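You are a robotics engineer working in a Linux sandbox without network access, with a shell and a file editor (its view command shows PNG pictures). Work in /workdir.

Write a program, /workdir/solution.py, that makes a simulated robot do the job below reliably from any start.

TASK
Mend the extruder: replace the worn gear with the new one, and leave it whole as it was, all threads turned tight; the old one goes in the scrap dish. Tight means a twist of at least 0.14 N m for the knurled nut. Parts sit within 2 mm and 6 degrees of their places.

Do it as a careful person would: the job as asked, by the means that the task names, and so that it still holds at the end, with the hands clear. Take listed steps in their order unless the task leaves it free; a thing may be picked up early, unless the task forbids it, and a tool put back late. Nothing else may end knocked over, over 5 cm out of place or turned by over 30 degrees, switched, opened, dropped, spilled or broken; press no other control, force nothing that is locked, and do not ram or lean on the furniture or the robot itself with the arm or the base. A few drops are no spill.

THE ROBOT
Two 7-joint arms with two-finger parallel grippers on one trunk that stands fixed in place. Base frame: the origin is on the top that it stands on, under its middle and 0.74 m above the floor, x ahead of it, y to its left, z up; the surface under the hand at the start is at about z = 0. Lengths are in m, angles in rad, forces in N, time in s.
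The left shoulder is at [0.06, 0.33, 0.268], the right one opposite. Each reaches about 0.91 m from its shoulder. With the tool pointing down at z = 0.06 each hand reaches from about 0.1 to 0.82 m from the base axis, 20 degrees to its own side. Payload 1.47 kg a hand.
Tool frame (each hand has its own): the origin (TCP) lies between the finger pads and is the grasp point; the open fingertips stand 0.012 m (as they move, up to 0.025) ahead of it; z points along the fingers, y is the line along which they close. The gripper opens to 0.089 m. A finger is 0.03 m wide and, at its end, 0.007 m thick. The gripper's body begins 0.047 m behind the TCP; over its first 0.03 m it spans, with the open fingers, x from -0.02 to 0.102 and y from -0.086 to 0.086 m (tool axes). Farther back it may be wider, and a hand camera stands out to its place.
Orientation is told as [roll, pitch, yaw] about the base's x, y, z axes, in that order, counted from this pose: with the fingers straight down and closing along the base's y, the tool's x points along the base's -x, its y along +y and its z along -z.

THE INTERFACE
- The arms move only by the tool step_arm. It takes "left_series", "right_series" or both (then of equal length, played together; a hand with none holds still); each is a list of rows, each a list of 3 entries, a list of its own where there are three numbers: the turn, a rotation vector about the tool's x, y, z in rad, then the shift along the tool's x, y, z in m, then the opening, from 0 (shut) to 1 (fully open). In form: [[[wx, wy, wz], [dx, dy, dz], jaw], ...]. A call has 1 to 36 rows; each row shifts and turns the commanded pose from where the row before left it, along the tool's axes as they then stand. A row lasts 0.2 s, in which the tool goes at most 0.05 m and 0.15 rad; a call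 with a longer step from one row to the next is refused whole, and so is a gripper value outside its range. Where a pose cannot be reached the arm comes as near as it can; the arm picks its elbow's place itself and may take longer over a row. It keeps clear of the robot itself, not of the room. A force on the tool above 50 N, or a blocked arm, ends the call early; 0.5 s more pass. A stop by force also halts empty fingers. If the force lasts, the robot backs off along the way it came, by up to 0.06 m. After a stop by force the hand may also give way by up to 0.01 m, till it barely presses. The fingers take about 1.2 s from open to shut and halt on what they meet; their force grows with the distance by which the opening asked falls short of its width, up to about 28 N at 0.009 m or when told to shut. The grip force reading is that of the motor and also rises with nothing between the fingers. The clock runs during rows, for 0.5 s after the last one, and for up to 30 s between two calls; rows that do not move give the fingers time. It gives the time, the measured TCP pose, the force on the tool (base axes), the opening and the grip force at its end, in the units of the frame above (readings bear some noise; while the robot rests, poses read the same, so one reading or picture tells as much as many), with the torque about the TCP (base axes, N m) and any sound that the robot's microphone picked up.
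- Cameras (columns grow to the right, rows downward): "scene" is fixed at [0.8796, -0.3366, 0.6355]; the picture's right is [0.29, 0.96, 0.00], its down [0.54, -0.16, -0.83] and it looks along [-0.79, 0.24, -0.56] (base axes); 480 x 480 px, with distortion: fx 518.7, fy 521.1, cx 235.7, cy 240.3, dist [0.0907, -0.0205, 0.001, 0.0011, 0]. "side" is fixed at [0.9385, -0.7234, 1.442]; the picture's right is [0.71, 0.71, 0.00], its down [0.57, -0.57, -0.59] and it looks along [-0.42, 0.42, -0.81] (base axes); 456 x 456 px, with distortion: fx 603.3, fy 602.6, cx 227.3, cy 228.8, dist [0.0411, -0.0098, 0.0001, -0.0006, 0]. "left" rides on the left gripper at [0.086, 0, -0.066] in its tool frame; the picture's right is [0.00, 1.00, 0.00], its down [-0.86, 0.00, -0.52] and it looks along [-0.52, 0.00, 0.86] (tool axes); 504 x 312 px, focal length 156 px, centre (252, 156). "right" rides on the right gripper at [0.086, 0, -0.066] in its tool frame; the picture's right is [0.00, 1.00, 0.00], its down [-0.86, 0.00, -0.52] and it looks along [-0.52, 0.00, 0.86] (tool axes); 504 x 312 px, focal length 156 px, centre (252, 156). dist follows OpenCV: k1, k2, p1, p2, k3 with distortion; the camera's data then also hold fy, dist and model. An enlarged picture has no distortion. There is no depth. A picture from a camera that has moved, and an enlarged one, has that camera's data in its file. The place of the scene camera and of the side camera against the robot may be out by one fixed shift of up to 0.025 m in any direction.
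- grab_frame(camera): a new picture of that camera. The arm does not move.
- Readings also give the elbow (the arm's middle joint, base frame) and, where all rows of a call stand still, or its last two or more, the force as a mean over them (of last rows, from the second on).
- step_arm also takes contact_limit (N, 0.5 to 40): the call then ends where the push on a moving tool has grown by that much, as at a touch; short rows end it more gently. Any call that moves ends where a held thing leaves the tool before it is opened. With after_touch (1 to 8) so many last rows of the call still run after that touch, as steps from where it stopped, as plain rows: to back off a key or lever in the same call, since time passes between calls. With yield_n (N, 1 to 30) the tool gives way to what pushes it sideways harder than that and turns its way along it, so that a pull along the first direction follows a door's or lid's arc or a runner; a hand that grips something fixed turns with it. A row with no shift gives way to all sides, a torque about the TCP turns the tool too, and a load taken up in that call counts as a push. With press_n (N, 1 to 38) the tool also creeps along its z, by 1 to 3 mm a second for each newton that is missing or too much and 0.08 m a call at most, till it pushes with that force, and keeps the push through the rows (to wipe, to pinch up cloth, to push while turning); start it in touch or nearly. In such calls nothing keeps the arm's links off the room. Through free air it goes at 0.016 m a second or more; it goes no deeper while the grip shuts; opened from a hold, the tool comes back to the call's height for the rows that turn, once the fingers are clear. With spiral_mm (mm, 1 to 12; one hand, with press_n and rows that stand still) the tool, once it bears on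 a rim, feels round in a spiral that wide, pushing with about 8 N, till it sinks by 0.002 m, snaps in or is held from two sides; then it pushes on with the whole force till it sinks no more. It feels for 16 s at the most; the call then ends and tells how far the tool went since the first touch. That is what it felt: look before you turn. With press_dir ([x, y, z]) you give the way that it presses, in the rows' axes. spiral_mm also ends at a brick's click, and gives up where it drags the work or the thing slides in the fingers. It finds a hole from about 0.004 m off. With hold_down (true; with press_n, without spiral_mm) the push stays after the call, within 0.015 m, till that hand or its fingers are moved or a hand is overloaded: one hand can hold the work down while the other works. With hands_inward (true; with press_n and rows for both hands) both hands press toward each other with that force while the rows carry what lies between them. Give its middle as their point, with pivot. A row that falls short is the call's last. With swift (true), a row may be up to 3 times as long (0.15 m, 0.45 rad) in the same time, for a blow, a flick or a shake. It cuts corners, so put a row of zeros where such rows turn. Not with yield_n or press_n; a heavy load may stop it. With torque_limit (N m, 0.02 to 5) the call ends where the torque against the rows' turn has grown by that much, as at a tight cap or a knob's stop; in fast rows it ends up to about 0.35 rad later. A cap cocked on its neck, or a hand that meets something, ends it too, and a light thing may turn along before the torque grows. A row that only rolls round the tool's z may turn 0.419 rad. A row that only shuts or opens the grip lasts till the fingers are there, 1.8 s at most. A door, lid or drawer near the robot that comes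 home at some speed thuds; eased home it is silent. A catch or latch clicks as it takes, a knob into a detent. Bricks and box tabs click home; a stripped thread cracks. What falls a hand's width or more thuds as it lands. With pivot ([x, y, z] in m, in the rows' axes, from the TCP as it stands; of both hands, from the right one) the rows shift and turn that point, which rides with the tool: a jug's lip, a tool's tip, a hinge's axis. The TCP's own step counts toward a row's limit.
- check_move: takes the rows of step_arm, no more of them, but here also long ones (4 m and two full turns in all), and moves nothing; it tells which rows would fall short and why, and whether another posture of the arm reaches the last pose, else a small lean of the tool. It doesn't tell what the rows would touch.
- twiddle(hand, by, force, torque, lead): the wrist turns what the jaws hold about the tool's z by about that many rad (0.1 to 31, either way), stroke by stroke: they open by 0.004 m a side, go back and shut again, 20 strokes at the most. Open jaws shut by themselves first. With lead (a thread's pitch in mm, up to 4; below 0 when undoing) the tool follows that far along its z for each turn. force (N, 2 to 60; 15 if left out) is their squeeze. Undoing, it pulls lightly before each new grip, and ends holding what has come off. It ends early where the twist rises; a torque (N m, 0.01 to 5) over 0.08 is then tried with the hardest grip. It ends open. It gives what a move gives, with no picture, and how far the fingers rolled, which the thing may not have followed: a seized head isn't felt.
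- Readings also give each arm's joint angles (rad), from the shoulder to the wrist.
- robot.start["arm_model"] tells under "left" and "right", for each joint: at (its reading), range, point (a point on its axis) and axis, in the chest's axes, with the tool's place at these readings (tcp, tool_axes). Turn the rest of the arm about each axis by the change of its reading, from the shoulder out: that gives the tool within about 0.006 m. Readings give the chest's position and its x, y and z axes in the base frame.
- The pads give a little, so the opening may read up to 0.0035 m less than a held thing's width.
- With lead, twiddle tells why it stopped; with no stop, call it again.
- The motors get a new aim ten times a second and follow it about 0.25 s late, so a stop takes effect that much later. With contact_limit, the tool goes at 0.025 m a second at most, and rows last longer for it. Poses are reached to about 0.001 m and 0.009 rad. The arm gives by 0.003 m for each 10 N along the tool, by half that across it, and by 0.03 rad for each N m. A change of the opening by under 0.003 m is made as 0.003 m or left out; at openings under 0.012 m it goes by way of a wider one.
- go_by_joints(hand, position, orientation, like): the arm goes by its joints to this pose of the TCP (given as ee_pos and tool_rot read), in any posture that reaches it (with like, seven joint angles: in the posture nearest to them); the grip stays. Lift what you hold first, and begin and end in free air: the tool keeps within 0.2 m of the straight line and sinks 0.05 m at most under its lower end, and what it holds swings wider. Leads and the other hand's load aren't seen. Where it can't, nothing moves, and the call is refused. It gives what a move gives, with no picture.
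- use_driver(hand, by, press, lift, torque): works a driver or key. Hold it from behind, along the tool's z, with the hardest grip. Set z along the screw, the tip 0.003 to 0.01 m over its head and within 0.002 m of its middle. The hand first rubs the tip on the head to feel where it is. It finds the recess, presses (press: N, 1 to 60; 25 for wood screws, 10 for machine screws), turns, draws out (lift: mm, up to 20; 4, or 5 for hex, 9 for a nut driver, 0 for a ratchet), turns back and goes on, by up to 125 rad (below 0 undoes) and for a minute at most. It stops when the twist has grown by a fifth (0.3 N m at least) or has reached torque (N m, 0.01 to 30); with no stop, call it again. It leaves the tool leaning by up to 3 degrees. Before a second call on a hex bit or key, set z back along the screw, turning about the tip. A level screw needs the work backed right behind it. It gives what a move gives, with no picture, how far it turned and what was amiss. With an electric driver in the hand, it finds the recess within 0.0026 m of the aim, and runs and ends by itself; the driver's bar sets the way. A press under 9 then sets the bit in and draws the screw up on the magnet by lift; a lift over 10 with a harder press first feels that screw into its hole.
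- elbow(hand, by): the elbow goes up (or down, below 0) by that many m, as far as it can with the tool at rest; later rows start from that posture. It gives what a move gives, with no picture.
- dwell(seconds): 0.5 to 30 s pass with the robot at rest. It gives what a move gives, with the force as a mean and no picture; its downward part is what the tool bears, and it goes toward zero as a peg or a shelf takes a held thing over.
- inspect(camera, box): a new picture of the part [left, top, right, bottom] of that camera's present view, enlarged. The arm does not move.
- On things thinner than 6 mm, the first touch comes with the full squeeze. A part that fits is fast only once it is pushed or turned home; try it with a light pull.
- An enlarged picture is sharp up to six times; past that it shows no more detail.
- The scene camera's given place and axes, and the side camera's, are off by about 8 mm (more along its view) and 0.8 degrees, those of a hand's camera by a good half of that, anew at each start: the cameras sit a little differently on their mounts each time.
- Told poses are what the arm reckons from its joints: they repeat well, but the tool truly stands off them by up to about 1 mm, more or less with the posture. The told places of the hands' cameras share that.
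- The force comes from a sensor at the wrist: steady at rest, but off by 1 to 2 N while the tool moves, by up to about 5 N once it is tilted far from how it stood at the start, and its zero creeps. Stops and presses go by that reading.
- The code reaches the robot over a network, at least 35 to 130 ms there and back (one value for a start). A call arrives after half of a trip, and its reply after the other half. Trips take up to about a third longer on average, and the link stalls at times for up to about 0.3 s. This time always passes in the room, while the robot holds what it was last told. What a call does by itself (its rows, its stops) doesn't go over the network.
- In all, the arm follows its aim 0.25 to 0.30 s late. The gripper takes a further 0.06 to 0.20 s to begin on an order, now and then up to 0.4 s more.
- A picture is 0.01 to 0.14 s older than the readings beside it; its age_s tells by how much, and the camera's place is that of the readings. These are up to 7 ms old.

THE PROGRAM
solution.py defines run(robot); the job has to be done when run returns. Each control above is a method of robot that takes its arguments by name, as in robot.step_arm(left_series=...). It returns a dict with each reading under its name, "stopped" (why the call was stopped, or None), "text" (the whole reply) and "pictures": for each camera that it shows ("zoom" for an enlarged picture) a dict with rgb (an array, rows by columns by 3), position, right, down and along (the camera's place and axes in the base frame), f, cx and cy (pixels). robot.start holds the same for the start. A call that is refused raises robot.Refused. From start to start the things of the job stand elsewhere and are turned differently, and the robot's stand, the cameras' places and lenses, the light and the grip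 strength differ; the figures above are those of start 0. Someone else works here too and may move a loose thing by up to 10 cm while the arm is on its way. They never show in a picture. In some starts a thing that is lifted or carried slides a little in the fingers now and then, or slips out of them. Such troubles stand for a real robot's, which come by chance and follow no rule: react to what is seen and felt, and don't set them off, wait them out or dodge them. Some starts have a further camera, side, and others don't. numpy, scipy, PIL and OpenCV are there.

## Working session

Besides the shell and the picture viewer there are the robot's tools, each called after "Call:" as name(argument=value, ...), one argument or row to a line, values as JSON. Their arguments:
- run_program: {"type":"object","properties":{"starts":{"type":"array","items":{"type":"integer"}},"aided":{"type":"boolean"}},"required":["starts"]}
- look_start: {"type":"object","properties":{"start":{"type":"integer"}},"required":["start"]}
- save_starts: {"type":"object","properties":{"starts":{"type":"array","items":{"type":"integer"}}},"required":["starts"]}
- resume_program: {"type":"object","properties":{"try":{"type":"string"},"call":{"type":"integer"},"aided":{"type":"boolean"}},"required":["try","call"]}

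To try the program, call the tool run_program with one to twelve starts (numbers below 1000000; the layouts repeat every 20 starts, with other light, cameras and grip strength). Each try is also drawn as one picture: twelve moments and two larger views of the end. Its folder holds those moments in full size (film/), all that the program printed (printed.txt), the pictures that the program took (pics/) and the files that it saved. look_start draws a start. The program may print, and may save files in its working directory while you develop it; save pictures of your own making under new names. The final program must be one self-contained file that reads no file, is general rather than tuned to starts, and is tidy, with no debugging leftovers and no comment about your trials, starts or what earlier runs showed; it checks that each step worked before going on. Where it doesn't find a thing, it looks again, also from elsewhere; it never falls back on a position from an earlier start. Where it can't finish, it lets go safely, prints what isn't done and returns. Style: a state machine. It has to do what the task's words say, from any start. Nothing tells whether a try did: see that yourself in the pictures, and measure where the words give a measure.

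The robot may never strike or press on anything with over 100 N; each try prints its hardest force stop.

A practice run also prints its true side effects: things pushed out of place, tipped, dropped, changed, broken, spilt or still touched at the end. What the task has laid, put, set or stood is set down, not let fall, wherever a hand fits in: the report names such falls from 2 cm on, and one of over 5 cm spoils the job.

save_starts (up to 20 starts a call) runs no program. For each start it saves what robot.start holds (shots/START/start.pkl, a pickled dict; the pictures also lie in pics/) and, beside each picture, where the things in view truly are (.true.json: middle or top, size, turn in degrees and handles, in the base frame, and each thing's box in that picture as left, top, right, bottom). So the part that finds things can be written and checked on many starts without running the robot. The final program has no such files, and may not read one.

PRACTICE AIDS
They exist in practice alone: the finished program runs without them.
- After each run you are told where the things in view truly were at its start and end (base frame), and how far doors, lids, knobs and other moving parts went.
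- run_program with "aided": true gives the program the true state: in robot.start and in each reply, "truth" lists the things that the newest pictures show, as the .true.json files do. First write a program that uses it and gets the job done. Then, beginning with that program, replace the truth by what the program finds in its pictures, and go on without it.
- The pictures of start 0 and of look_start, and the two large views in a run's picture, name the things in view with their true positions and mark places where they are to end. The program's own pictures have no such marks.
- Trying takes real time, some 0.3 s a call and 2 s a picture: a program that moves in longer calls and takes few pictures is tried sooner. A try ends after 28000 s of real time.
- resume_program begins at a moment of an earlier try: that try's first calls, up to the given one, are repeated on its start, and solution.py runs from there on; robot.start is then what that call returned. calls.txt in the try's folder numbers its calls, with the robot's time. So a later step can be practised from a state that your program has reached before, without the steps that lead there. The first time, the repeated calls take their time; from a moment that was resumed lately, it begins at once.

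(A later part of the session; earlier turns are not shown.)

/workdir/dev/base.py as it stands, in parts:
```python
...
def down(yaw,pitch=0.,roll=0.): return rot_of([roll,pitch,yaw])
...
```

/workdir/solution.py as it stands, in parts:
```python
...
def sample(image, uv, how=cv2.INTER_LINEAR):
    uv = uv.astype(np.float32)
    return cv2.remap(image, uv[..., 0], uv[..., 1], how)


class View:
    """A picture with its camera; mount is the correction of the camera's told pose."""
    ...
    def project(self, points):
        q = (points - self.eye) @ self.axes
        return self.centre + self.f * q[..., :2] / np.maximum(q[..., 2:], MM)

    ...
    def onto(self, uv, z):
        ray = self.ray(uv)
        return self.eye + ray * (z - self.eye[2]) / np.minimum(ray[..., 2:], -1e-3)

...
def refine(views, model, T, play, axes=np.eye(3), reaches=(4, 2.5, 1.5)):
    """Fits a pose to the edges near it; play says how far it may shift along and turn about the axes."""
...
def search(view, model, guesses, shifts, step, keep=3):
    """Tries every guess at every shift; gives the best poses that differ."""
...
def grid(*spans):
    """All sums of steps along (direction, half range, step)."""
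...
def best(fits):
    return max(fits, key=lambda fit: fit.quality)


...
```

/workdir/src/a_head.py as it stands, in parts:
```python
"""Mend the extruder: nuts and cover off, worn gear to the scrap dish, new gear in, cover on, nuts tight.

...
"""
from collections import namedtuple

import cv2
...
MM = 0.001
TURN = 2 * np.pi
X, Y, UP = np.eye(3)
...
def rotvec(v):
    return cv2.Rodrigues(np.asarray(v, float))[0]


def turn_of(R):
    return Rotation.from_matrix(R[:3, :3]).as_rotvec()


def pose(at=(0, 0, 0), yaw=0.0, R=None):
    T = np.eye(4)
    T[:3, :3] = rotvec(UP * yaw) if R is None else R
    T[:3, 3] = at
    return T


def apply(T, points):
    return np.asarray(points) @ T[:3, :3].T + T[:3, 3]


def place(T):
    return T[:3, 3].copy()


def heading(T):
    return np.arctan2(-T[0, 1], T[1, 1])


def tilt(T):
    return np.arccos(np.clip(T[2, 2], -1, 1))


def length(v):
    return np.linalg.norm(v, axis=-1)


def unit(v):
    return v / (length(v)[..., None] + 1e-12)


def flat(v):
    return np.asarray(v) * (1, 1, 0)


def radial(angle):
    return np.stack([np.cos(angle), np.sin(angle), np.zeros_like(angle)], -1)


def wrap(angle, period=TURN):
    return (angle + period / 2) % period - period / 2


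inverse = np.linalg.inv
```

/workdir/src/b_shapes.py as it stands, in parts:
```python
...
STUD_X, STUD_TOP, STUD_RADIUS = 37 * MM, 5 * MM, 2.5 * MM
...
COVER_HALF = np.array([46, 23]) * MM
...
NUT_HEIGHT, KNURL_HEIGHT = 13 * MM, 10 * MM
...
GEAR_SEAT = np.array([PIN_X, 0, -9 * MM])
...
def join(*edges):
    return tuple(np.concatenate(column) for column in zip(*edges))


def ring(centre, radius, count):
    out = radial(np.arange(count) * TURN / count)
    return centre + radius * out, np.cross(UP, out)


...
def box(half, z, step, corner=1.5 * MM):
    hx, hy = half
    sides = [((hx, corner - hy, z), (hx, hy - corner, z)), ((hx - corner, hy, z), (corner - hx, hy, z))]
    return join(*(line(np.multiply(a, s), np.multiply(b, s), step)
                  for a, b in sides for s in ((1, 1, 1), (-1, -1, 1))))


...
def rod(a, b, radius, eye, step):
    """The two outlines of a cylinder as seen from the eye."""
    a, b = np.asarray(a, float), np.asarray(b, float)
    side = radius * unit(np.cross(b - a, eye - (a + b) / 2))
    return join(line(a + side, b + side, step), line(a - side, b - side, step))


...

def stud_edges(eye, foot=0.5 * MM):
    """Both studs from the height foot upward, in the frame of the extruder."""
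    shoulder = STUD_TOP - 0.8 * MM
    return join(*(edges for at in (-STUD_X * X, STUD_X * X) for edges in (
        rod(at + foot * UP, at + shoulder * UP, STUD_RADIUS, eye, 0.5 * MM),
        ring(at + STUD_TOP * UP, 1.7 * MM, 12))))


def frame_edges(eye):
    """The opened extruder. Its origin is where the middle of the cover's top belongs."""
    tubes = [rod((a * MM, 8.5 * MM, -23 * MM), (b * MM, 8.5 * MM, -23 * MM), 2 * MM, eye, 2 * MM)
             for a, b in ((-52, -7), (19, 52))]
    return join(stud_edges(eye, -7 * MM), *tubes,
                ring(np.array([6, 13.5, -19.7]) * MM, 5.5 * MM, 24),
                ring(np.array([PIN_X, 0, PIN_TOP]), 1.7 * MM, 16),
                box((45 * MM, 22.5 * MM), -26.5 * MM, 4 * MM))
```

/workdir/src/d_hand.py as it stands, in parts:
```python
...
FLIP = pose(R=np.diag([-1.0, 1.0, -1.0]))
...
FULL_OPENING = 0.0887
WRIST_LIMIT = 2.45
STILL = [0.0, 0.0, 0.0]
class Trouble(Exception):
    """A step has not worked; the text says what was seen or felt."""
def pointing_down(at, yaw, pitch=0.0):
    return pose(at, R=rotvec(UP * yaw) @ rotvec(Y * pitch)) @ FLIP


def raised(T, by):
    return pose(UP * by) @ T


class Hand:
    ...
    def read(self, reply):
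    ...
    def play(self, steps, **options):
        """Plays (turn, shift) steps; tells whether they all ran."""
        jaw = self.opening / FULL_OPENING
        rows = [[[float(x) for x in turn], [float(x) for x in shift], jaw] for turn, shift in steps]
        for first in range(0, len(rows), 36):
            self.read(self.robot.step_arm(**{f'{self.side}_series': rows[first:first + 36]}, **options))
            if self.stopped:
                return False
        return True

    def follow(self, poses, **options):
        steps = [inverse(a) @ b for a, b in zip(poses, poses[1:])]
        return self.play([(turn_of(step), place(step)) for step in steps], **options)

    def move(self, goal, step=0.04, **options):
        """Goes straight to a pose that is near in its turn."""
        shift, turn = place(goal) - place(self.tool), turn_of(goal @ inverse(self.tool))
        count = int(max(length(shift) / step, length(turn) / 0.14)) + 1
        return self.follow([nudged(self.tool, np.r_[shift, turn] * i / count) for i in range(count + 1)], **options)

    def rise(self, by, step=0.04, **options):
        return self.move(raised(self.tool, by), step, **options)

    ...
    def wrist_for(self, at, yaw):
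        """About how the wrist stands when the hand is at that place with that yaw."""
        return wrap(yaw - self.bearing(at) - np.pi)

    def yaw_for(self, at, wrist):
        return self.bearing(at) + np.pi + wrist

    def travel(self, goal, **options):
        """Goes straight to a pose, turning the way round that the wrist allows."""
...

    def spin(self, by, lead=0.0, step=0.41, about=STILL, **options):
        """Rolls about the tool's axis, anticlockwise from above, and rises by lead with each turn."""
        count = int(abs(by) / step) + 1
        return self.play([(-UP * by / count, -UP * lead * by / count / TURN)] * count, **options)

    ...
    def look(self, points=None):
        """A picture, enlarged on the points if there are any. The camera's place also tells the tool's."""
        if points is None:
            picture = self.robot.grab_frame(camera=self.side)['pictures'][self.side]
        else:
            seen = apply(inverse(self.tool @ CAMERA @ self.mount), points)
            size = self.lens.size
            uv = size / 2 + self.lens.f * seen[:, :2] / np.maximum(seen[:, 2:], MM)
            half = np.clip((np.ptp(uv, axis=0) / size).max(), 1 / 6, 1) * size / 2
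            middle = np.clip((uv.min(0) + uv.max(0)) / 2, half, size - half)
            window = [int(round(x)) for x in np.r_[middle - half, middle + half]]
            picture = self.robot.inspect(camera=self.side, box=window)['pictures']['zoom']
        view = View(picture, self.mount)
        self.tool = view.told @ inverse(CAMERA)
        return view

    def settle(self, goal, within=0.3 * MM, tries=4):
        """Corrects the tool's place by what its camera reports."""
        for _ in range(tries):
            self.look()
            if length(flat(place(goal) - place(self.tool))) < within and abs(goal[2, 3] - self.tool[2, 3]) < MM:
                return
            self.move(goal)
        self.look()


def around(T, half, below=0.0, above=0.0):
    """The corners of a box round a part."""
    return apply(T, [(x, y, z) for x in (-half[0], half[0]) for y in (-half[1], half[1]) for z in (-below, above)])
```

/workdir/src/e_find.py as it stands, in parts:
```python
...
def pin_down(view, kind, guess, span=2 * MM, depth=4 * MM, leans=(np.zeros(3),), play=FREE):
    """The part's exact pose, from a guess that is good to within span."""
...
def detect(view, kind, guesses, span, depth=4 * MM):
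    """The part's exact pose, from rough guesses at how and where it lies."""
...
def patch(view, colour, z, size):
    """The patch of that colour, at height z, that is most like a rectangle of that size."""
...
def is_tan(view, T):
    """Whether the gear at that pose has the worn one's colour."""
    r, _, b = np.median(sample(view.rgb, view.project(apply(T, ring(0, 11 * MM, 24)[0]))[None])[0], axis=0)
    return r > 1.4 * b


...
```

```bash
cd /workdir; python3 - <<'E'
s=open('/workdir/src/a_head.py').read()
s=s.replace("from collections import namedtuple\n","from collections import Counter, namedtuple\nfrom enum import Enum\n")
open('/workdir/src/a_head.py','w').write(s)
s=open('/workdir/src/d_hand.py').read()
s=s.replace('''        """Plays (turn, shift) steps; tells whether they all ran."""''','''        """Plays (turn, shift) steps and tells whether all ran. Only a call with a limit may end early."""''')
s=s.replace('''            if self.stopped:
                return False
''','''            if self.stopped and not options:
                raise Trouble(self.stopped)
            if self.stopped:
                return False
''')
s=s.replace("def spin(self, by, lead=0.0, step=0.41, about=STILL, **options):","def spin(self, by, lead=0.0, step=0.41, **options):")
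a=s.index("    def settle("); b=s.index("def around")
s=s[:a]+'''    def ease_to(self, goal):
        """A small move that always ends from the same side, so that the joints' play repeats."""
        self.follow([self.tool, pose(np.array([1.5, 1.5, 2]) * MM) @ goal, goal])

    def twiddle(self, **options):
        self.read(self.robot.twiddle(hand=self.side, **options))
        self.opening = self.width
        return self.stopped or ''


'''+s[b:]
open('/workdir/src/d_hand.py','w').write(s)
E
cat > src/f_cell.py <<'E'


# ---------------------------------------------------------------- looking for, taking and placing things

CLEAR = 0.145
NEAREST, FARTHEST = 0.26, 0.67
CELL = 5 * MM
AIMS = [np.zeros(3)] * 2 + [radius * MM * radial(np.array(TURN * k / count))
                            for radius, count in ((0.8, 6), (1.7, 10)) for k in range(count)]


class Thing:
    def __init__(self, name, kind, tan=None):
        self.name, self.kind, self.tan = name, kind, tan
        self.pose = None
        self.yaw = None
        self.bad_yaws = []


class Bench:
    """The working hand with what it knows about the things on the table."""

    def __init__(self, hand, extruder, board, dish):
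        self.hand, self.board, self.dish = hand, board, dish
        self.frame = Thing('extruder', FRAME)
        self.cover = Thing('cover', COVER)
        self.nuts = [Thing('nut', NUT), Thing('nut', NUT)]
        self.old_gear, self.new_gear = Thing('worn gear', GEAR, tan=True), Thing('new gear', GEAR, tan=False)
        self.frame.pose = extruder
        self.table = 0.0
        self.room = None
        self.held = self.grip = None

    # ---- moving

    def go(self, goal):
        """Up, across and, feeling for obstacles, down."""
        hand = self.hand
        if hand.tool[2, 3] < CLEAR - 5 * MM:
            hand.rise(CLEAR - hand.tool[2, 3])
        over = raised(goal, max(0, CLEAR - goal[2, 3]))
        hand.travel(over)
        if goal[2, 3] < CLEAR - MM:
            if length(place(over) - place(hand.tool)) > 4 * MM:
                raise Trouble('the hand cannot reach the place')
            if not hand.move(goal, 0.01, contact_limit=6):
                raise Trouble('the hand met something on its way down')

    def within_reach(self, at):
        """The nearest place that suits the arm."""
        out = flat(at - self.hand.shoulder)
        at = at + unit(out) * (np.clip(length(out), NEAREST, FARTHEST) - length(out))
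        return at + unit(flat(at)) * max(0, 0.2 - length(flat(at)))

    def hover(self, at, height, wrist=0.0):
        at = self.within_reach(flat(at) + UP * height)
        self.go(pointing_down(at, self.hand.yaw_for(at, wrist)))

    def obstacles(self, but):
        """Points on top of all that the hand must keep off."""
        frame = [box((53 * MM, 23 * MM), -21 * MM, 6 * MM)[0], box((60 * MM, 42 * MM), -60 * MM, 6 * MM)[0],
                 ring(np.array([-16.4, 0, -9.5]) * MM, 6 * MM, 6)[0], np.outer((-1, 1), X * STUD_X) + UP * STUD_TOP]
        points = [apply(self.frame.pose, np.concatenate(frame)), ring(UP * 0.03, 0.075, 24)[0], ring(UP, 0.05, 24)[0]]
        if self.dish is not None:
            points.append(apply(self.dish, box((DISH_SIZE / 2,) * 2, 5 * MM, 4 * MM)[0]))
        for thing in self.things(but):
            points.append(apply(thing.pose, box(thing.kind.half, 0, 5 * MM)[0]))
        return np.concatenate(points)

    def things(self, but):
        return [thing for thing in (self.cover, self.old_gear, self.new_gear, *self.nuts)
                if thing is not but and thing.pose is not None]

    def easiest(self, thing, tools):
        """Of these tool poses, the one with most room for the hand and least strain for the wrist."""
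        points, jaw = self.obstacles(thing), thing.kind.opening / 2
        boxes = np.array([(0, 0.016, jaw + 0.009, 0.026), (0, 0.016, jaw + 0.017, 0.008),
                          (0, 0.022, jaw + 0.04, -0.012), (0.05, 0.072, 0.086, -0.045)])

        def merit(tool):
            x, y, z = apply(inverse(tool), points).T[:, :, None]
            room = np.maximum(np.maximum(abs(x - boxes[:, 0]) - boxes[:, 1], abs(y) - boxes[:, 2]), z - boxes[:, 3])
            yaw = heading(tool)
            wrist = abs(self.hand.wrist_for(place(tool), yaw))
            return (min(room.min(), 0.012) / MM - 0.5 * wrist - 100 * (wrist > WRIST_LIMIT)
                    - 100 * abs(tool[2, 1]) + 30 * min(tool[2, 0], 0)
                    - (0 if thing.yaw is None else abs(wrap(yaw - thing.yaw)))
                    - 8 * sum(abs(wrap(yaw - bad, np.pi)) < 0.7 for bad in thing.bad_yaws))
        return max(tools, key=merit)

    def grasp_for(self, thing):
        turns = (0, np.pi) if thing.kind is COVER else np.arange(36) * TURN / 36
        T = thing.pose if tilt(thing.pose) > 0.04 else pose(place(thing.pose), heading(thing.pose))
        return self.easiest(thing, [T @ pose(UP * thing.kind.above, turn) @ FLIP for turn in turns])

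    # ---- looking

    def look_at(self, kind, T, margin):
        return self.hand.look(around(T, kind.half + margin, min(kind.height, 0.03), 5 * MM))

    def accept(self, thing, view, fit):
        """Takes the fit for the thing's pose if it is good and is not another thing's."""
        if fit.quality < SEEN or (thing.tan is not None and is_tan(view, fit.pose) != thing.tan):
            return False
        if thing.kind is NUT and any(other.kind is NUT and length(place(other.pose) - place(fit.pose)) < 0.015
                                     for other in self.things(thing)):
            return False
        thing.pose = fit.pose
        return True

    def see(self, thing, span=0.012):
        """Looks from where the hand is whether the thing lies about where it was."""
        view = self.look_at(thing.kind, thing.pose, span)
        if thing.kind is FRAME:
            fit = pin_down(view, FRAME, thing.pose, span, play=STANDING)
        else:
            fit = pin_down(view, thing.kind, thing.pose, 3 * MM)
            if fit.quality < CLEARLY_SEEN:
                fit = best([fit, detect(view, thing.kind, [thing.pose], span)])
        return self.accept(thing, view, fit)

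    def rests(self, kind):
        """The ways in which a part can lie on a surface at height 0."""
        if kind in (COVER, FRAME):
            return [pose(UP * kind.height, yaw) for yaw in np.arange(0, np.pi * (1 + (kind is FRAME)), 0.15)]
        poses = [pose(UP * kind.height)]
        if kind is GEAR:
            poses += [pose(UP * 17.6 * MM, R=rotvec(radial(a) * LEANING)) for a in np.arange(12) * TURN / 12]
        return poses

    def search_round(self, thing, station):
        """Takes an enlarged look at whatever resembles the thing round that point of the table."""
        kind, step = thing.kind, 2 * MM
        view = self.hand.look(around(pose(station), (0.09, 0.09)))
        heights = [0.0] if kind is FRAME else [3 * MM]
        if kind is not FRAME and length(flat(station - place(self.frame.pose))) < 0.12:
            heights += [0.06, 0.08]
        guesses = [pose(view.onto(view.project(station), self.table + z)) @ rest
                   for z in heights for rest in self.rests(kind)]
        tried = []
        for guess in search(view, kind.rough, guesses, grid((X, 0.08, step), (Y, 0.08, step)), step, keep=12):
            if guess.quality > 0.3 and len(tried) < 4 and all(length(place(guess.pose) - p) > 0.015 for p in tried):
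                tried.append(place(guess.pose))
                close = self.look_at(kind, guess.pose, 0.012)
                lift = guess.pose[2, 3] - kind.height
                alike = [pose(flat(tried[-1]) + UP * lift) @ rest for rest in self.rests(kind)]
                if self.accept(thing, close, detect(close, kind, alike, 6 * MM, 0.012)):
                    return True
        return False

    def hunt(self, thing, near):
        """Searches the table outward from a point, from one side and then from two others."""
        stations = grid((X, 0.4, 0.12), (Y, 0.6, 0.12)) + flat(near) + UP * self.table
        stations = [at for at in stations[np.argsort(length(stations - near), kind='stable')]
                    if 0.03 < at[0] < 0.58 and length(self.within_reach(at) - at) < 0.1]
        for wrist, count in ((0, 9), (2, 9), (-2, None), (0, None)):
            for station in stations[:count]:
                self.hover(station, 0.2, wrist)
                if self.search_round(thing, station):
                    return
        raise Trouble(f'the {thing.name} is nowhere to be seen')

    def find(self, thing):
        """Leaves the hand over the thing, turned to take it, with the thing's pose freshly seen."""
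        if thing.pose is None:
            self.hunt(thing, place(self.board))
        for _ in range(3):
            self.go(pointing_down(flat(place(thing.pose)) + UP * CLEAR, heading(self.grasp_for(thing))))
            if self.see(thing):
                return
            self.hunt(thing, place(thing.pose))
        raise Trouble(f'the {thing.name} cannot be seen clearly')

    def find_frame(self):
        """Measures the opened extruder, with the camera well ahead of whatever the hand holds."""
        for turn in (0, np.pi / 2, -np.pi / 2):
            yaw = self.along_frame() + turn
            self.go(pointing_down(flat(place(self.frame.pose)) + UP * CLEAR, yaw) @ pose(-0.06 * X))
            if self.see(self.frame, 6 * MM):
                return
        self.hunt(self.frame, place(self.frame.pose))
        raise Trouble('the extruder has been moved')

    def along_frame(self):
        yaws = heading(self.frame.pose) + np.array([0, np.pi])
        return yaws[abs(self.hand.wrist_for(place(self.frame.pose), yaws)).argmin()]

    def find_colour(self, colour, z, size, near):
        """Brings the camera straight over a coloured thing and measures it from there."""
        for wrist, height in ((0, 0.16), (1.5, 0.16), (0, 0.28), (-1.5, 0.28), (1.5, 0.28), (2.4, 0.28)):
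            for _ in range(3):
                at = self.within_reach(flat(near) + UP * height)
                over = pointing_down(at, self.hand.yaw_for(at, wrist)) @ pose(-0.06 * X)
                self.go(pose(self.within_reach(place(over)), R=over[:3, :3]))
                fit = patch(self.hand.look(), colour, z, size)
                if fit.quality < 0.3:
                    break
                moved, near = length(flat(place(fit.pose) - near)), place(fit.pose)
                if moved < 0.035:
                    fit = patch(self.hand.look(around(fit.pose, (0.07, 0.07))), colour, z, size)
                    if fit.quality > 0.75:
                        return fit.pose
                    break
        raise Trouble(f'no {colour} thing of the right size is to be seen')

    def map_table(self):
        """Notes for each cell of the table how far it is from the nearest thing or edge."""
        cells = (grid((X, 0.3, CELL), (Y, 0.5, CELL)) + (0.3, 0, self.table)).reshape(121, 201, 3)
        bare = np.zeros(cells.shape[:2], bool)
        for wrist in (-1.6, 0, 1.6):
            self.hover(place(self.frame.pose), 0.24, wrist)
            view = self.hand.look()
            tone = np.log(sample(cv2.GaussianBlur(view.rgb, (0, 0), 1), view.project(cells)) + 8)
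            grey = (np.ptp(tone, axis=2) < 0.35) & (tone.min(2) > np.log(50))
            tone -= np.median(tone[grey], axis=0)
            smooth = length(np.dstack(np.gradient(tone.mean(2)))) < 0.06
            bare |= smooth & (np.ptp(tone, axis=2) < 0.1) & (abs(tone.mean(2)) < 0.6)
        self.room = cells, ndimage.distance_transform_edt(np.pad(bare, 1))[1:-1, 1:-1] * CELL

    def free_spot(self, thing):
        """A bare place near the extruder with room for the thing and the fingers."""
        cells, room = self.room
        for other in self.things(thing):
            room = np.minimum(room, length(flat(cells - place(other.pose))) - length(other.kind.half))
        away, reach = length(flat(cells - place(self.frame.pose))), length(flat(cells - self.hand.shoulder))
        need = length(thing.kind.half) + 0.02
        cost = (abs(away - 0.115 - need) - 2 * np.minimum(room - need, 0.025) + 10 * np.maximum(need - room, 0)
                + 3 * np.maximum(abs(reach - 0.46) - 0.13, 0) + 3 * np.maximum(0.23 - length(flat(cells)), 0))
        return cells.reshape(-1, 3)[cost.argmin()]

    # ---- handling

    def close_on(self, thing):
        self.hand.grip(0)
        if abs(self.hand.width - thing.kind.width) > 2.5 * MM:
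            raise Trouble(f'the fingers closed to {self.hand.width / MM:.0f} mm, not on the {thing.name}')

    def surround(self, thing, grasp):
        """Brings the open fingers round the thing and centres them on it."""
        hand, grip = self.hand, inverse(thing.pose) @ grasp
        hand.grip(thing.kind.opening)
        self.go(grasp @ pose(-0.025 * UP))
        if not hand.move(grasp, 5 * MM, contact_limit=4) and length(place(hand.tool) - place(grasp)) > 1.5 * MM:
            raise Trouble(f'a finger met something beside the {thing.name}')
        if not self.see(thing, 6 * MM):
            raise Trouble(f'the {thing.name} is not between the fingers')
        grasp = pose(place(thing.pose @ grip), R=grasp[:3, :3])
        if length(place(grasp) - place(hand.tool)) > 0.7 * MM:
            hand.move(grasp, 2 * MM, contact_limit=4)

    def lift(self, thing):
        """Draws the gripped thing gently off whatever it sits on."""
        grip = inverse(self.hand.tool) @ thing.pose
        top = raised(self.hand.tool, 0.02)
        if not any(self.hand.move(top, 3 * MM, contact_limit=5) for _ in range(2)):
            raise Trouble(f'the {thing.name} does not come free')
        self.held, self.grip = thing, grip
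        self.measure_grip()

    def pick(self, thing):
        if self.held is thing:
            return
        self.find(thing)
        grasp = self.grasp_for(thing)
        thing.bad_yaws.append(heading(grasp))
        self.surround(thing, grasp)
        self.close_on(thing)
        thing.bad_yaws.clear()
        self.lift(thing)

    def measure_grip(self):
        """Checks that the thing is still held, and sees how it lies between the fingers."""
        hand, thing = self.hand, self.held
        if hand.width < thing.kind.width - 4 * MM:
            raise Trouble(f'the {thing.name} has slipped out')
        view = self.look_at(thing.kind, hand.tool @ self.grip, 6 * MM)
        guess = hand.tool @ self.grip
        fit = pin_down(view, thing.kind, guess)
        if fit.quality < CLEARLY_SEEN - 0.1:
            leans = np.outer(np.arange(-5, 6) * 0.1, hand.tool[:3, 1])
            fit = best([fit, pin_down(view, thing.kind, guess, 7 * MM, 8 * MM, leans)])
        if fit.quality > SEEN:
            self.grip = inverse(hand.tool) @ fit.pose
        return fit.quality > SEEN

    def release(self, spare=None):
        thing, self.held = self.held, None
        thing.pose, thing.yaw = self.hand.tool @ self.grip, heading(self.hand.tool)
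        self.hand.grip(thing.kind.opening if spare is None else thing.kind.width + spare)

    def tool_for(self, at, yaw):
        """The tool's pose, with that yaw, that holds the thing level with the middle of its top at that place."""
        tool = pointing_down(STILL, yaw)
        lean = np.cross((tool @ self.grip)[:3, 2], UP)
        tool = pose(R=rotvec(unit(lean) * min(tilt(tool @ self.grip), 0.45))) @ tool
        return pose(at - place(tool @ self.grip)) @ tool

    def set_down(self, spot, yaws, spare=None):
        """Lowers the held thing till it touches, and lets go."""
        hand, thing = self.hand, self.held
        top = spot + UP * thing.kind.height
        yaw = heading(self.easiest(thing, [self.tool_for(top, yaw) for yaw in yaws]))
        self.go(raised(self.tool_for(top, yaw), 0.035))
        self.measure_grip()
        goal = self.tool_for(top, yaw)
        for limit in (3, 6):
            if hand.move(raised(goal, -8 * MM), 3 * MM, contact_limit=limit) or hand.tool[2, 3] < goal[2, 3] + 8 * MM:
                break
        else:
            self.room = None
            raise Trouble(f'the {thing.name} met something before it was down')
        self.release(spare)
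        hand.rise(0.04, 0.01)

    def park(self, thing):
        """Stands the thing on a bare spot of the table."""
        if self.room is None:
            self.map_table()
        self.pick(thing)
        self.set_down(self.free_spot(thing), heading(self.hand.tool) + np.arange(24) * TURN / 24)
        if not self.see(thing) or tilt(thing.pose) > 0.15:
            raise Trouble(f'the {thing.name} does not stand where it was put')

    def aim(self, at, yaw):
        """Brings the middle of the held thing's top to that place, as the camera sees it."""
        for _ in range(3):
            self.hand.ease_to(self.tool_for(at, yaw))
            self.measure_grip()
            if length(flat(at - place(self.hand.tool @ self.grip))) < 0.45 * MM:
                return

    def height_over(self, at):
        return (self.hand.tool @ self.grip)[2, 3] - at[2]

    def thread_on(self, seat, yaw, rim, caught):
        """Feels for the pin or stud. The thing rides at height rim over its seat till it drops below caught."""
        hand, thing = self.hand, self.held
        self.go(self.tool_for(seat + UP * (rim + 4 * MM), yaw))
        for offset in AIMS:
            self.aim(seat + offset + UP * (rim + 1.5 * MM), yaw)
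            hand.rise(caught - 2 * MM - self.height_over(seat), MM, contact_limit=3)
            if self.height_over(seat) < caught:
                return
            hand.rise(rim + 2 * MM - self.height_over(seat), 2 * MM)
        raise Trouble(f'the {thing.name} does not find its way on')

    def push_home(self, seat, wiggle=0.0):
        """Slides the threaded thing down on to its seat, giving way to what pushes it aside."""
        hand = self.hand
        for attempt, limit in enumerate((4, 5, 6, 8, 8, 10)):
            hand.rise(-2 * MM - self.height_over(seat), 2 * MM, contact_limit=limit)
            if self.height_over(seat) < MM:
                return
            hand.move(pose(flat(hand.force) * 0.2 * MM) @ hand.tool @ pose(yaw=wiggle * (-1) ** (attempt // 2)))
        raise Trouble(f'the {self.held.name} sticks {self.height_over(seat) / MM:.0f} mm over its seat')

    def recover(self):
        """Gets the hand out of trouble and up into free air, with what it still holds."""
        hand = self.hand
        if self.held is not None and hand.width < self.held.kind.width - 4 * MM:
            self.release()
        if self.held is None:
            hand.grip(min(max(hand.opening, hand.width + 8 * MM), FULL_OPENING))
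        if hand.tool[2, 3] < CLEAR and not hand.rise(CLEAR - hand.tool[2, 3], 5 * MM, contact_limit=8):
            if self.held is not None and hand.tool[2, 3] < CLEAR - 0.02:
                self.release()
            hand.rise(CLEAR - hand.tool[2, 3], 5 * MM, contact_limit=15)
E
cat > src/g_job.py <<'E'


# ---------------------------------------------------------------- the job

PITCH = 0.8 * MM
THREAD_HELD = 4.1 * MM
TWIST = 0.28
TRIES = 6


class State(Enum):
    """Each state is named by what it has to get done."""
    SURVEY = 'finding the extruder'
    CALIBRATE = 'measuring the extruder'
    UNDO_NUT = 'undoing the nuts'
    PARK_NUT = 'laying the nuts aside'
    PARK_COVER = 'taking the cover off'
    SCRAP_GEAR = 'putting the worn gear in the scrap dish'
    FIT_GEAR = 'fitting the new gear'
    FIT_COVER = 'putting the cover back'
    START_NUT = 'putting the nuts back'
    TIGHTEN_NUT = 'tightening the nuts'
    INSPECT = 'the last check'
    DONE = 'nothing'


def sits(thing, seat, within=1.5 * MM):
    return length(place(thing.pose) - seat) < within and tilt(thing.pose) < 0.06


class Job:
    def __init__(self, robot):
        self.robot = robot
        self.hands = [Hand(robot, side) for side in ('left', 'right')]
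        self.bench = self.hand = None
        self.stud = 0
        self.mended = False
        self.cover_turn = 0.0

    @property
    def nut(self):
        return self.bench.nuts[self.stud]

    def seat(self, point):
        return apply(self.bench.frame.pose, point)

    def nut_seat(self, stud):
        return self.seat(X * STUD_X * (2 * stud - 1) + UP * NUT_HEIGHT)

    # ---- getting ready

    def sight(self, views, colour, z, size):
        fit = best(patch(view, colour, z, size) for view in views)
        return fit.pose if fit.quality > 0.5 else None

    def survey(self):
        """Finds the things roughly, picks the hand that reaches them best and clears the other away."""
        views = [View(self.robot.grab_frame(camera=name)['pictures'][name]) for name in self.robot.start['pictures']]
        for hand, yaw in ((None, 0), (self.hands[0], 1.5), (self.hands[1], -1.5)):
            if hand is not None:
                hand.travel(pointing_down((0.38, 0.22 * hand.sign, 0.3), yaw + np.pi))
                views.append(hand.look())
            cover = self.sight(views, 'red', FRAME.height, 2 * COVER_HALF)
            dish = self.sight(views, 'green', DISH_RIM, (DISH_SIZE, DISH_SIZE))
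            board = self.sight(views, 'blue', 6 * MM, (0.19, 0.11))
            if cover is not None and dish is not None:
                break
        else:
            raise Trouble('the cover or the scrap dish is not to be seen')
        board = dish if board is None else board

        def margin(hand):
            distances = [length(flat(place(T) - hand.shoulder)) for T in (cover, dish, board)]
            return min(min(distances) - 0.22, 0.72 - max(distances))
        idle, self.hand = sorted(self.hands, key=margin)
        idle.travel(pointing_down((0.38, 0.55 * idle.sign, 0.3), idle.yaw_for((0.38, 0.55 * idle.sign), idle.wrist)))
        self.bench = Bench(self.hand, cover, board, dish)
        return State.CALIBRATE

    def calibrate(self):
        """Looks at the cover from all round; that fixes both its pose and the camera's."""
        bench, hand = self.bench, self.hand
        guess = bench.frame.pose = bench.find_colour('red', FRAME.height, 2 * COVER_HALF, place(bench.frame.pose))
        at = flat(place(guess)) + UP * (CLEAR + 5 * MM)
        views, fits = [], []
        for wrist, pitch, higher in ((-2.3, 0, 0), (-1.5, 0.35, 0), (-1.1, 0, 0.04), (0, 0, 0), (0, -0.35, 0),
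                                     (1.1, 0, 0), (1.5, 0.35, 0), (1.6, -0.3, 0), (2.3, 0, 0)):
            bench.go(pointing_down(at + UP * higher, hand.yaw_for(at, wrist), pitch))
            view = bench.look_at(COVER, guess, 0.012)
            fit = detect(view, COVER, [guess], 0.02, 0.012)
            if fit.quality > SEEN:
                views.append(view)
                fits.append(fit)
        if len(views) < 7:
            raise Trouble('the cover is not where it was first seen')
        mount, cover, misfit = calibrate(views, fits)
        if misfit > 1.5:
            raise Trouble('the pictures of the cover do not agree')
        hand.mount, bench.table = mount, cover[2, 3] - FRAME.height
        bench.frame.pose = bench.cover.pose = pose(place(cover), heading(cover))
        for stud, nut in enumerate(bench.nuts):
            nut.pose = pose(self.nut_seat(stud))
        bench.map_table()
        return State.UNDO_NUT

    def find_closed(self):
        """Measures the extruder by its cover; the nuts on it go along if it has been moved."""
        bench = self.bench
        before = bench.cover.pose
        on_top = [nut for nut in bench.nuts if length(place(nut.pose) - place(before)) < 0.045]
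        bench.hover(place(before), CLEAR)
        if not bench.see(bench.cover):
            found = bench.find_colour('red', before[2, 3], 2 * COVER_HALF, place(before))
            bench.cover.pose = pose(place(found), heading(before) + wrap(heading(found) - heading(before), np.pi))
            bench.hover(place(found), CLEAR)
            if not bench.see(bench.cover):
                raise Trouble('the cover cannot be seen clearly')
        bench.cover.pose = pose(flat(place(bench.cover.pose)) + UP * before[2, 3], heading(bench.cover.pose))
        bench.frame.pose = bench.cover.pose @ pose(yaw=-self.cover_turn)
        for nut in on_top:
            nut.pose = bench.cover.pose @ inverse(before) @ nut.pose

    # ---- turning a nut

    def find_nut_on_stud(self):
        """Brings the open fingers round the nut; gives its height over its seat."""
        bench, seat = self.bench, self.nut_seat(self.stud)
        if not bench.see(self.nut) or length(flat(place(self.nut.pose) - seat)) > 2.5 * MM:
            return None
        return self.nut.pose[2, 3] - seat[2]

    def regrip(self, at, wrist):
        """Lets go of the nut, swings the wrist and takes the nut again."""
        hand = self.hand
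        hand.grip(NUT.width + 9 * MM)
        hand.spin(wrist - hand.wrist)
        hand.move(pointing_down(at + UP * NUT.above, heading(hand.tool)))
        self.bench.close_on(self.nut)

    def undo_nut(self):
        bench, hand, nut = self.bench, self.hand, self.nut
        self.find_closed()
        if self.find_nut_on_stud() is None:
            raise Trouble('the nut is not to be seen on its stud')
        bench.surround(nut, pointing_down(place(nut.pose) + UP * NUT.above,
                                          hand.yaw_for(place(nut.pose), 0.4 - WRIST_LIMIT)))
        seat = flat(place(nut.pose)) + UP * self.nut_seat(self.stud)[2]
        height = nut.pose[2, 3] - seat[2]
        height, step = (0.0, 0.14) if height < 0.6 * MM else (height + 0.3 * MM, 0.41)
        while height < THREAD_HELD - 0.2 * MM:
            self.regrip(seat + UP * height, -WRIST_LIMIT)
            turn = min(WRIST_LIMIT - hand.wrist, (THREAD_HELD - height) / PITCH * TURN)
            hand.spin(turn, PITCH, step)
            height, step = height + PITCH * turn / TURN, 0.41
            nut.pose = pose(seat + UP * height)
        self.regrip(seat + UP * height, -1.2)
        if 'come off' not in hand.twiddle(by=-14, lead=-PITCH / MM):
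            raise Trouble('the nut has not come off yet')
        bench.close_on(nut)
        nut.pose = pose(place(hand.tool) - UP * NUT.above)
        try:
            bench.lift(nut)
        except Trouble:
            if hand.width > NUT.width - 4 * MM:
                raise
            bench.recover()
        return State.START_NUT if self.mended else State.PARK_NUT

    def park_nut(self):
        self.bench.park(self.nut)
        self.stud = 1 - self.stud
        return State.UNDO_NUT if self.stud else State.PARK_COVER

    def find_studs(self):
        """Measures the stud that is due from two sides, past the nut in the hand."""
        bench, hand = self.bench, self.hand
        views, foot = [], self.nut_seat(self.stud) - UP * NUT_HEIGHT
        for wrist in (0.5, WRIST_LIMIT - 0.2):
            bench.go(pointing_down(flat(foot) + UP * CLEAR, hand.yaw_for(foot, wrist)) @ pose(-0.015 * X))
            views.append(hand.look(around(bench.frame.pose, COVER_HALF + 5 * MM, 0, NUT_HEIGHT)))
        cover = pin_down(views[-1], COVER, bench.cover.pose, 6 * MM, play=STANDING)
        if cover.quality < SEEN - 0.1:
            self.find_closed()
            raise Trouble('the extruder has been moved')
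        bench.cover.pose, bench.frame.pose = cover.pose, cover.pose @ pose(yaw=-self.cover_turn)
        guess = pose(self.nut_seat(self.stud) - UP * NUT_HEIGHT)
        fit = best(refine(views, stud_edges, pose(shift) @ guess, STANDING * (1, 1, 0, 0, 0, 0))
                   for shift in grid((X, 0.6 * MM, 0.6 * MM), (Y, 0.6 * MM, 0.6 * MM)))
        agrees = fit.quality > 0.4 and length(place(fit.pose) - place(guess)) < 1.5 * MM
        return place(fit.pose if agrees else guess) + UP * NUT_HEIGHT

    def start_nut(self):
        bench, hand, nut = self.bench, self.hand, self.nut
        bench.pick(nut)
        seat = self.find_studs()
        self.check_grip(0.1, 3 * MM)
        bench.thread_on(seat, hand.yaw_for(seat, WRIST_LIMIT - 0.2), rim=5.4 * MM, caught=4.8 * MM)
        hand.look()
        axis, start = pose(place(hand.tool @ bench.grip)), raised(hand.tool, -MM)
        turns = np.linspace(0, -WRIST_LIMIT - hand.wrist, 36)
        hand.follow([hand.tool] + [axis @ pose(UP * PITCH * a / TURN, a) @ inverse(axis) @ start for a in turns])
        if hand.rise(4 * MM, 0.5 * MM, contact_limit=3):
            raise Trouble('the nut has not taken the thread')
        bench.release(9 * MM)
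        return State.TIGHTEN_NUT

    def tighten_nut(self):
        bench, hand, nut = self.bench, self.hand, self.nut
        if length(place(hand.tool) - place(nut.pose)) > 0.025:
            self.find_closed()
            if self.find_nut_on_stud() is None:
                return State.START_NUT
            bench.surround(nut, pointing_down(place(nut.pose) + UP * NUT.above, hand.yaw_for(place(nut.pose), 2)))
        if not bench.see(nut, 6 * MM):
            raise Trouble('the nut is not to be seen on its stud')
        seat = flat(place(nut.pose)) + UP * self.nut_seat(self.stud)[2]
        height = nut.pose[2, 3] - seat[2]
        for _ in range(12):
            self.regrip(seat + UP * max(height, 0), WRIST_LIMIT)
            turn = WRIST_LIMIT + hand.wrist
            height -= PITCH * turn / TURN
            if not hand.spin(-turn, PITCH, 0.41 if height > 0.7 * MM else 0.2, torque_limit=0.12):
                break
        self.regrip(seat + UP * max(height, 0), 1.2)
        felt = hand.twiddle(by=9, lead=PITCH / MM, torque=TWIST)
        hand.grip(NUT.opening)
        if not bench.see(nut, 6 * MM):
            raise Trouble('the nut is not to be seen on its stud')
        if nut.pose[2, 3] - seat[2] > MM:
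            bench.recover()
            return State.UNDO_NUT
        if 'torque asked for' not in felt:
            raise Trouble('the nut is down, but the twist has not risen enough')
        hand.rise(0.03, 0.01)
        self.stud = 1 - self.stud
        return State.START_NUT if self.stud else State.INSPECT

    # ---- the cover and the gears

    def check_grip(self, lean, offset):
        """Sets the held thing down, to take it anew, if it has slid too far in the fingers."""
        bench, thing = self.bench, self.bench.held
        seen = bench.measure_grip()
        slid = length(place(bench.grip) - UP * thing.kind.above)
        if not seen or tilt(FLIP @ bench.grip) > lean or slid > offset:
            bench.park(thing)
            raise Trouble(f'the {thing.name} did not lie well in the fingers')

    def park_cover(self):
        bench = self.bench
        bench.park(bench.cover)
        return State.SCRAP_GEAR

    def open_up(self):
        """Finds which way round the opened extruder stands, and the worn gear in it."""
        bench = self.bench
        bench.go(pointing_down(flat(place(bench.frame.pose)) + UP * CLEAR, bench.along_frame()) @ pose(-0.06 * X))
        view = bench.look_at(FRAME, bench.frame.pose, 0.01)
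        fit = best(pin_down(view, FRAME, bench.frame.pose @ pose(yaw=turn), 6 * MM, play=STANDING)
                   for turn in (0, np.pi))
        before = bench.frame.pose
        if fit.quality > SEEN - 0.2:
            bench.frame.pose = fit.pose
        else:
            bench.hunt(bench.frame, place(before))
        self.cover_turn = np.pi * (abs(wrap(heading(before) - heading(bench.frame.pose))) > np.pi / 2)
        bench.old_gear.pose = pose(self.seat(GEAR_SEAT))

    def in_dish(self):
        inside = apply(inverse(self.bench.dish), place(self.bench.old_gear.pose))
        return abs(inside[:2]).max() < 0.02 and inside[2] < 0.01

    def find_dish(self):
        bench = self.bench
        bench.dish = bench.find_colour('green', bench.table + DISH_RIM, (DISH_SIZE, DISH_SIZE), place(bench.dish))

    def scrap_gear(self):
        bench = self.bench
        if bench.old_gear.pose is None:
            self.open_up()
        bench.pick(bench.old_gear)
        self.find_dish()
        floor = flat(place(bench.dish)) + UP * (bench.table + 7 * MM)
        bench.set_down(floor, heading(bench.dish) + np.arange(4) * TURN / 4, spare=7 * MM)
        if not bench.see(bench.old_gear):
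            raise Trouble('the worn gear is not to be seen where it was put')
        self.find_dish()
        if not self.in_dish():
            raise Trouble('the worn gear is not in the dish')
        return State.FIT_GEAR

    def fit_gear(self):
        bench, hand, gear = self.bench, self.hand, self.bench.new_gear
        bench.pick(gear)
        bench.find_frame()
        self.check_grip(0.2, 4 * MM)
        seat = self.seat(GEAR_SEAT)
        bench.thread_on(seat, bench.along_frame(), rim=14.5 * MM, caught=12.5 * MM)
        bench.push_home(seat, wiggle=0.05)
        bench.release()
        hand.rise(0.04, 0.01)
        bench.find_frame()
        if not bench.see(gear) or not sits(gear, self.seat(GEAR_SEAT)):
            raise Trouble('the new gear does not sit on its pin')
        return State.FIT_COVER

    def fit_cover(self):
        bench, hand, cover = self.bench, self.hand, self.bench.cover
        bench.pick(cover)
        bench.find_frame()
        self.check_grip(0.2, 5 * MM)
        seat = place(bench.frame.pose)
        yaw = heading(bench.frame.pose) + self.cover_turn + heading(hand.tool) - heading(hand.tool @ bench.grip)
        if abs(hand.wrist_for(seat, yaw)) > WRIST_LIMIT:
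            yaw, self.cover_turn = yaw + np.pi, np.pi - self.cover_turn
        bench.thread_on(seat, yaw, rim=13.3 * MM, caught=11.3 * MM)
        bench.push_home(seat)
        bench.release()
        hand.rise(0.04, 0.01)
        if not bench.see(cover) or abs(cover.pose[2, 3] - seat[2]) > 1.2 * MM or not sits(cover, seat, 4 * MM):
            raise Trouble('the cover does not sit on its posts')
        cover.pose = pose(flat(place(cover.pose)) + UP * seat[2], heading(cover.pose))
        self.mended = True
        return State.START_NUT

    def inspect(self):
        """Sees that both nuts are down and that the worn gear is still in the dish."""
        bench = self.bench
        self.find_closed()
        for self.stud in (0, 1):
            height = self.find_nut_on_stud()
            if height is None or height > MM:
                return State.TIGHTEN_NUT
        self.find_dish()
        if not (bench.see(bench.old_gear) and self.in_dish()):
            bench.find(bench.old_gear)
            if not self.in_dish():
                raise Trouble('the worn gear is no longer in the dish')
        return State.DONE

    # ---- the state machine

    def attempt(self, action):
        """Runs an action; gives what it gives, or None after trouble."""
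        try:
            return action()
        except (Trouble, self.robot.Refused) as trouble:
            print(f'{action.__name__}: {trouble}')

    def let_go(self):
        if self.bench.held is not None:
            self.bench.park(self.bench.held)

    def withdraw(self):
        self.bench.hover(place(self.hand.tool), 0.25, self.hand.wrist)

    def run(self, state=State.SURVEY):
        tries = Counter()
        while state is not State.DONE and tries[state, self.stud] < TRIES:
            tries[state, self.stud] += 1
            following = self.attempt(getattr(self, state.name.lower()))
            if following is None and self.bench is not None:
                self.attempt(self.bench.recover)
            state = following or state
        if self.bench is not None:
            self.attempt(self.let_go)
            self.attempt(self.withdraw)
        if state is State.DONE:
            print('The extruder is mended.')
        else:
            print('Not done:', ', '.join(step.value for step in list(State)[list(State).index(state):-1]))


def run(robot):
    Job(robot).run()
E
python3 - <<'E'
s=open('/workdir/src/b_shapes.py').read()
a=s.index("def stud_edges"); b=s.index("def frame_edges")
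s=s[:a]+'''def stud_edges(eye, at=np.zeros(3), foot=0.5 * MM):
    """A stud that stands at that point of the cover's top, from the height foot upward."""
    return join(rod(at + foot * UP, at + (STUD_TOP - 0.8 * MM) * UP, STUD_RADIUS, eye, 0.5 * MM),
                ring(at + STUD_TOP * UP, 1.7 * MM, 12))


'''+s[b:]
s=s.replace("    return join(stud_edges(eye, -7 * MM), *tubes,","    studs = [stud_edges(eye, X * x, -7 * MM) for x in (-STUD_X, STUD_X)]\n    return join(*studs, *tubes,")
open('/workdir/src/b_shapes.py','w').write(s)
s=open('/workdir/src/f_cell.py').read()
s=s.replace("if kind in (COVER, FRAME):","if kind is COVER or kind is FRAME:")
open('/workdir/src/f_cell.py','w').write(s)
E
cat > dev/log.py <<'E'


# ======================= development logging (not part of the final program)
import pickle, time, functools, traceback, os
np.set_printoptions(precision=4,suppress=True,linewidth=200)
_LOG=open('log.txt','w'); _S={'t':0,'n':0,'ex':1,'job':None,'fmax':0}
os.makedirs('v',exist_ok=True)
def ps(T): return f"{np.round(place(T)*1000,2)} yaw {np.degrees(heading(T)):.1f} tilt {np.round(np.degrees(T[:2,2]),1)}"
def log(*a): print(f"{_S['t']:7.1f}",*a,file=_LOG,flush=True)
def _wrap(cls,name,after=None,before=None):
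    f=getattr(cls,name) if isinstance(cls,type) else cls[name]
    @functools.wraps(f)
    def g(*a,**k):
        if before: before(*a,**k)
        r=f(*a,**k)
        if after: after(r,*a,**k)
        return r
    if isinstance(cls,type): setattr(cls,name,g)
    else: cls[name]=g
def _read(r,h,reply):
    _S['t']=reply['clock']; e=reply[h.side+'_elbow']; _S['ex']=min(_S['ex'],e[0]); h.q=np.array(reply[h.side+'_joint angles']); h.text=reply['text']
    extra=[l for l in reply['text'].split('\n') if l and not l.startswith(('left_','right_','chest','clock','stopped'))]
    log('     .',h.side[0],np.round(place(h.tool)*1000,1),f'y{heading(h.tool):.2f} wr{h.wrist:.2f} q3 {h.q[2]:.2f} ex{e[0]:.2f} F',h.force,'Tz',h.torque[2],'w',h.width,(h.stopped or '')[:150].replace('the force on the tool changed by as much as was asked; the commanded pose now lies on the row','FORCE')[:110],str(extra)[:200] if extra else '')
_wrap(Hand,'read',_read)
def _look(v,h,*a):
    _S['n']+=1; v.n=_S['n']
    cv2.imwrite(f"v/{v.n:04d}.png",v.rgb[:,:,::-1].astype(np.uint8))
    pickle.dump(dict(f=v.f,cx=v.centre[0]+.5,cy=v.centre[1]+.5,position=place(v.told),right=v.told[:3,0],down=v.told[:3,1],along=v.told[:3,2],mount=h.mount),open(f"v/{v.n:04d}.pkl",'wb'))
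_wrap(Hand,'look',_look)
def _kn(k): return 'NUT' if k is NUT else 'GEAR' if k is GEAR else 'COVER' if k is COVER else 'FRAME'
_wrap(Bench,'accept',lambda r,b,t,v,f: log('   accept',t.name,f'v{v.n}',r,f'q{f.quality:.2f}',ps(f.pose)))
_wrap(Bench,'measure_grip',lambda r,b: log('   grip',b.held.name,f"v{_S['n']}",r,f"q{_S['q']:.2f}",ps(FLIP@b.grip),'| at',np.round(place(b.hand.tool@b.grip)*1000,2)))
def _pd(r,v,k,*a,**kw): _S['q']=r.quality
_wrap(globals(),'pin_down',_pd)
_wrap(globals(),'detect',lambda r,v,k,*a,**kw: log('   detect',_kn(k),f'v{v.n}',f'q{r.quality:.2f}',ps(r.pose)))
_wrap(globals(),'calibrate',lambda r,V,F: log('   calibrated',np.round(place(r[0])*1000,2),turn_of(r[0]),ps(r[1]),f'misfit {r[2]:.2f}'))
_wrap(globals(),'patch',lambda r,v,c,*a: log('   patch',c,f"v{getattr(v,'n',0)}",f'q{r.quality:.2f}',ps(r.pose) if r.pose is not None else ''))
_wrap(Bench,'free_spot',lambda r,b,t: log('   spot',t.name,r))
_wrap(Bench,'map_table',lambda r,b: cv2.imwrite(f"room{_S['n']}.png",np.clip(b.room[1]*2500+60*(b.room[1]>0),0,255).astype(np.uint8)))
_wrap(Bench,'aim',None,lambda b,at,yaw: log('  AIM',np.round(at*1000,2)))
_wrap(Bench,'thread_on',lambda r,b,seat,*a,**k: log('  caught at',round(b.height_over(seat)*1000,2)),lambda b,seat,*a,**k: log('  THREAD_ON',np.round(seat*1000,2)))
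_wrap(Bench,'push_home',lambda r,b,seat,*a,**k: log('  home at',round(b.height_over(seat)*1000,2)))
_wrap(Bench,'hunt',None,lambda b,t,near: log('  HUNT',t.name,near))
_wrap(Job,'find_studs',lambda r,j: log('   stud',np.round(r*1000,2),'by cover',np.round(j.nut_seat(j.stud)*1000,2)))
def _before(j,action):
    log('STATE',action.__name__,j.stud,'min elbow x',_S['ex'])
    hs=j.hands; rb=j.robot
    try:
        j.robot=None
        for h in hs: h.robot=None
        pickle.dump((j,action.__name__),open(f"state_{_S['t']:07.1f}_{action.__name__}.pkl",'wb'))
    finally:
        j.robot=rb
        for h in hs: h.robot=rb
_attempt=Job.attempt
def _attempt2(j,action):
    log('STATE',action.__name__,j.stud,'min elbow x',_S['ex'])
    @functools.wraps(action)
    def a():
        try: return action()
        except Exception as e: log('TROUBLE',action.__name__,repr(e)); raise
    return _attempt(j,a)
Job.attempt=_attempt2
E
cat > dev/build.sh <<'E'
#!/bin/sh
# build.sh [final]
cd /workdir
if [ "$1" = final ]; then cat src/[a-g]_*.py > solution.py; else cat src/[a-g]_*.py dev/log.py $1 > solution.py; fi
python3 -c "import ast;ast.parse(open('solution.py').read())" && wc -l solution.py
E
chmod +x dev/build.sh; dev/build.sh; cd /tmp && python3 -c "exec(open('/workdir/solution.py').read())"; python3 -m pyflakes /workdir/solution.py 2>&1 | head
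```

```text
1354 solution.py
python3.13: No module named pyflakes
```

Call:
run_program(
  starts=[0],
)

```text
start 0: the program ran to its end; ended at 272 s after 155 calls; force stops 0; side effects: cover nut is still touched; picture: runs/016_start0/film.png
truly, at the start (base frame, m): extruder middle [0.271, -0.154, 0.045], turned 110.0 degrees; new gear middle [0.434, 0.093, 0.015], turned 76.0 degrees; extruder cover middle [0.269, -0.15, 0.08], turned 110.0 degrees; knurled nut middle [0.282, -0.185, 0.09], turned 110.0 degrees; knurled nut middle [0.257, -0.115, 0.09], turned 110.0 degrees; worn gear middle [0.267, -0.145, 0.067], turned 110.0 degrees; scrap dish top [0.332, 0.079, 0.01], turned 135.0 degrees; parts board middle [0.409, 0.098, 0.009], turned 87.0 degrees; scrap dish middle [0.332, 0.079, 0.017], turned -45.0 degrees
truly, at the end (base frame, m): extruder middle [0.27, -0.154, 0.045], turned 111.0 degrees; new gear middle [0.434, 0.093, 0.015], turned 76.0 degrees; extruder cover middle [0.269, -0.15, 0.08], turned 111.0 degrees; knurled nut middle [0.415, -0.115, 0.007], turned -127.0 degrees; knurled nut middle [0.156, -0.177, 0.128], turned -115.0 degrees; worn gear middle [0.267, -0.144, 0.067], turned 111.0 degrees; scrap dish top [0.332, 0.079, 0.01], turned 135.0 degrees; scrap dish middle [0.332, 0.079, 0.017], turned -45.0 degrees; parts board middle [0.409, 0.098, 0.009], turned 87.0 degrees
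park_nut: the hand cannot reach the place
park_nut: the hand cannot reach the place
park_nut: the hand cannot reach the place
park_nut: the hand cannot reach the place
park_nut: the hand cannot reach the place
park_nut: the hand cannot reach the place
let_go: the hand cannot reach the place
Not done: laying the nuts aside, taking the cover off, putting the worn gear in the scrap dish, fitting the new gear, putting the cover back, putting the nuts back, tightening the nuts, the last check
```

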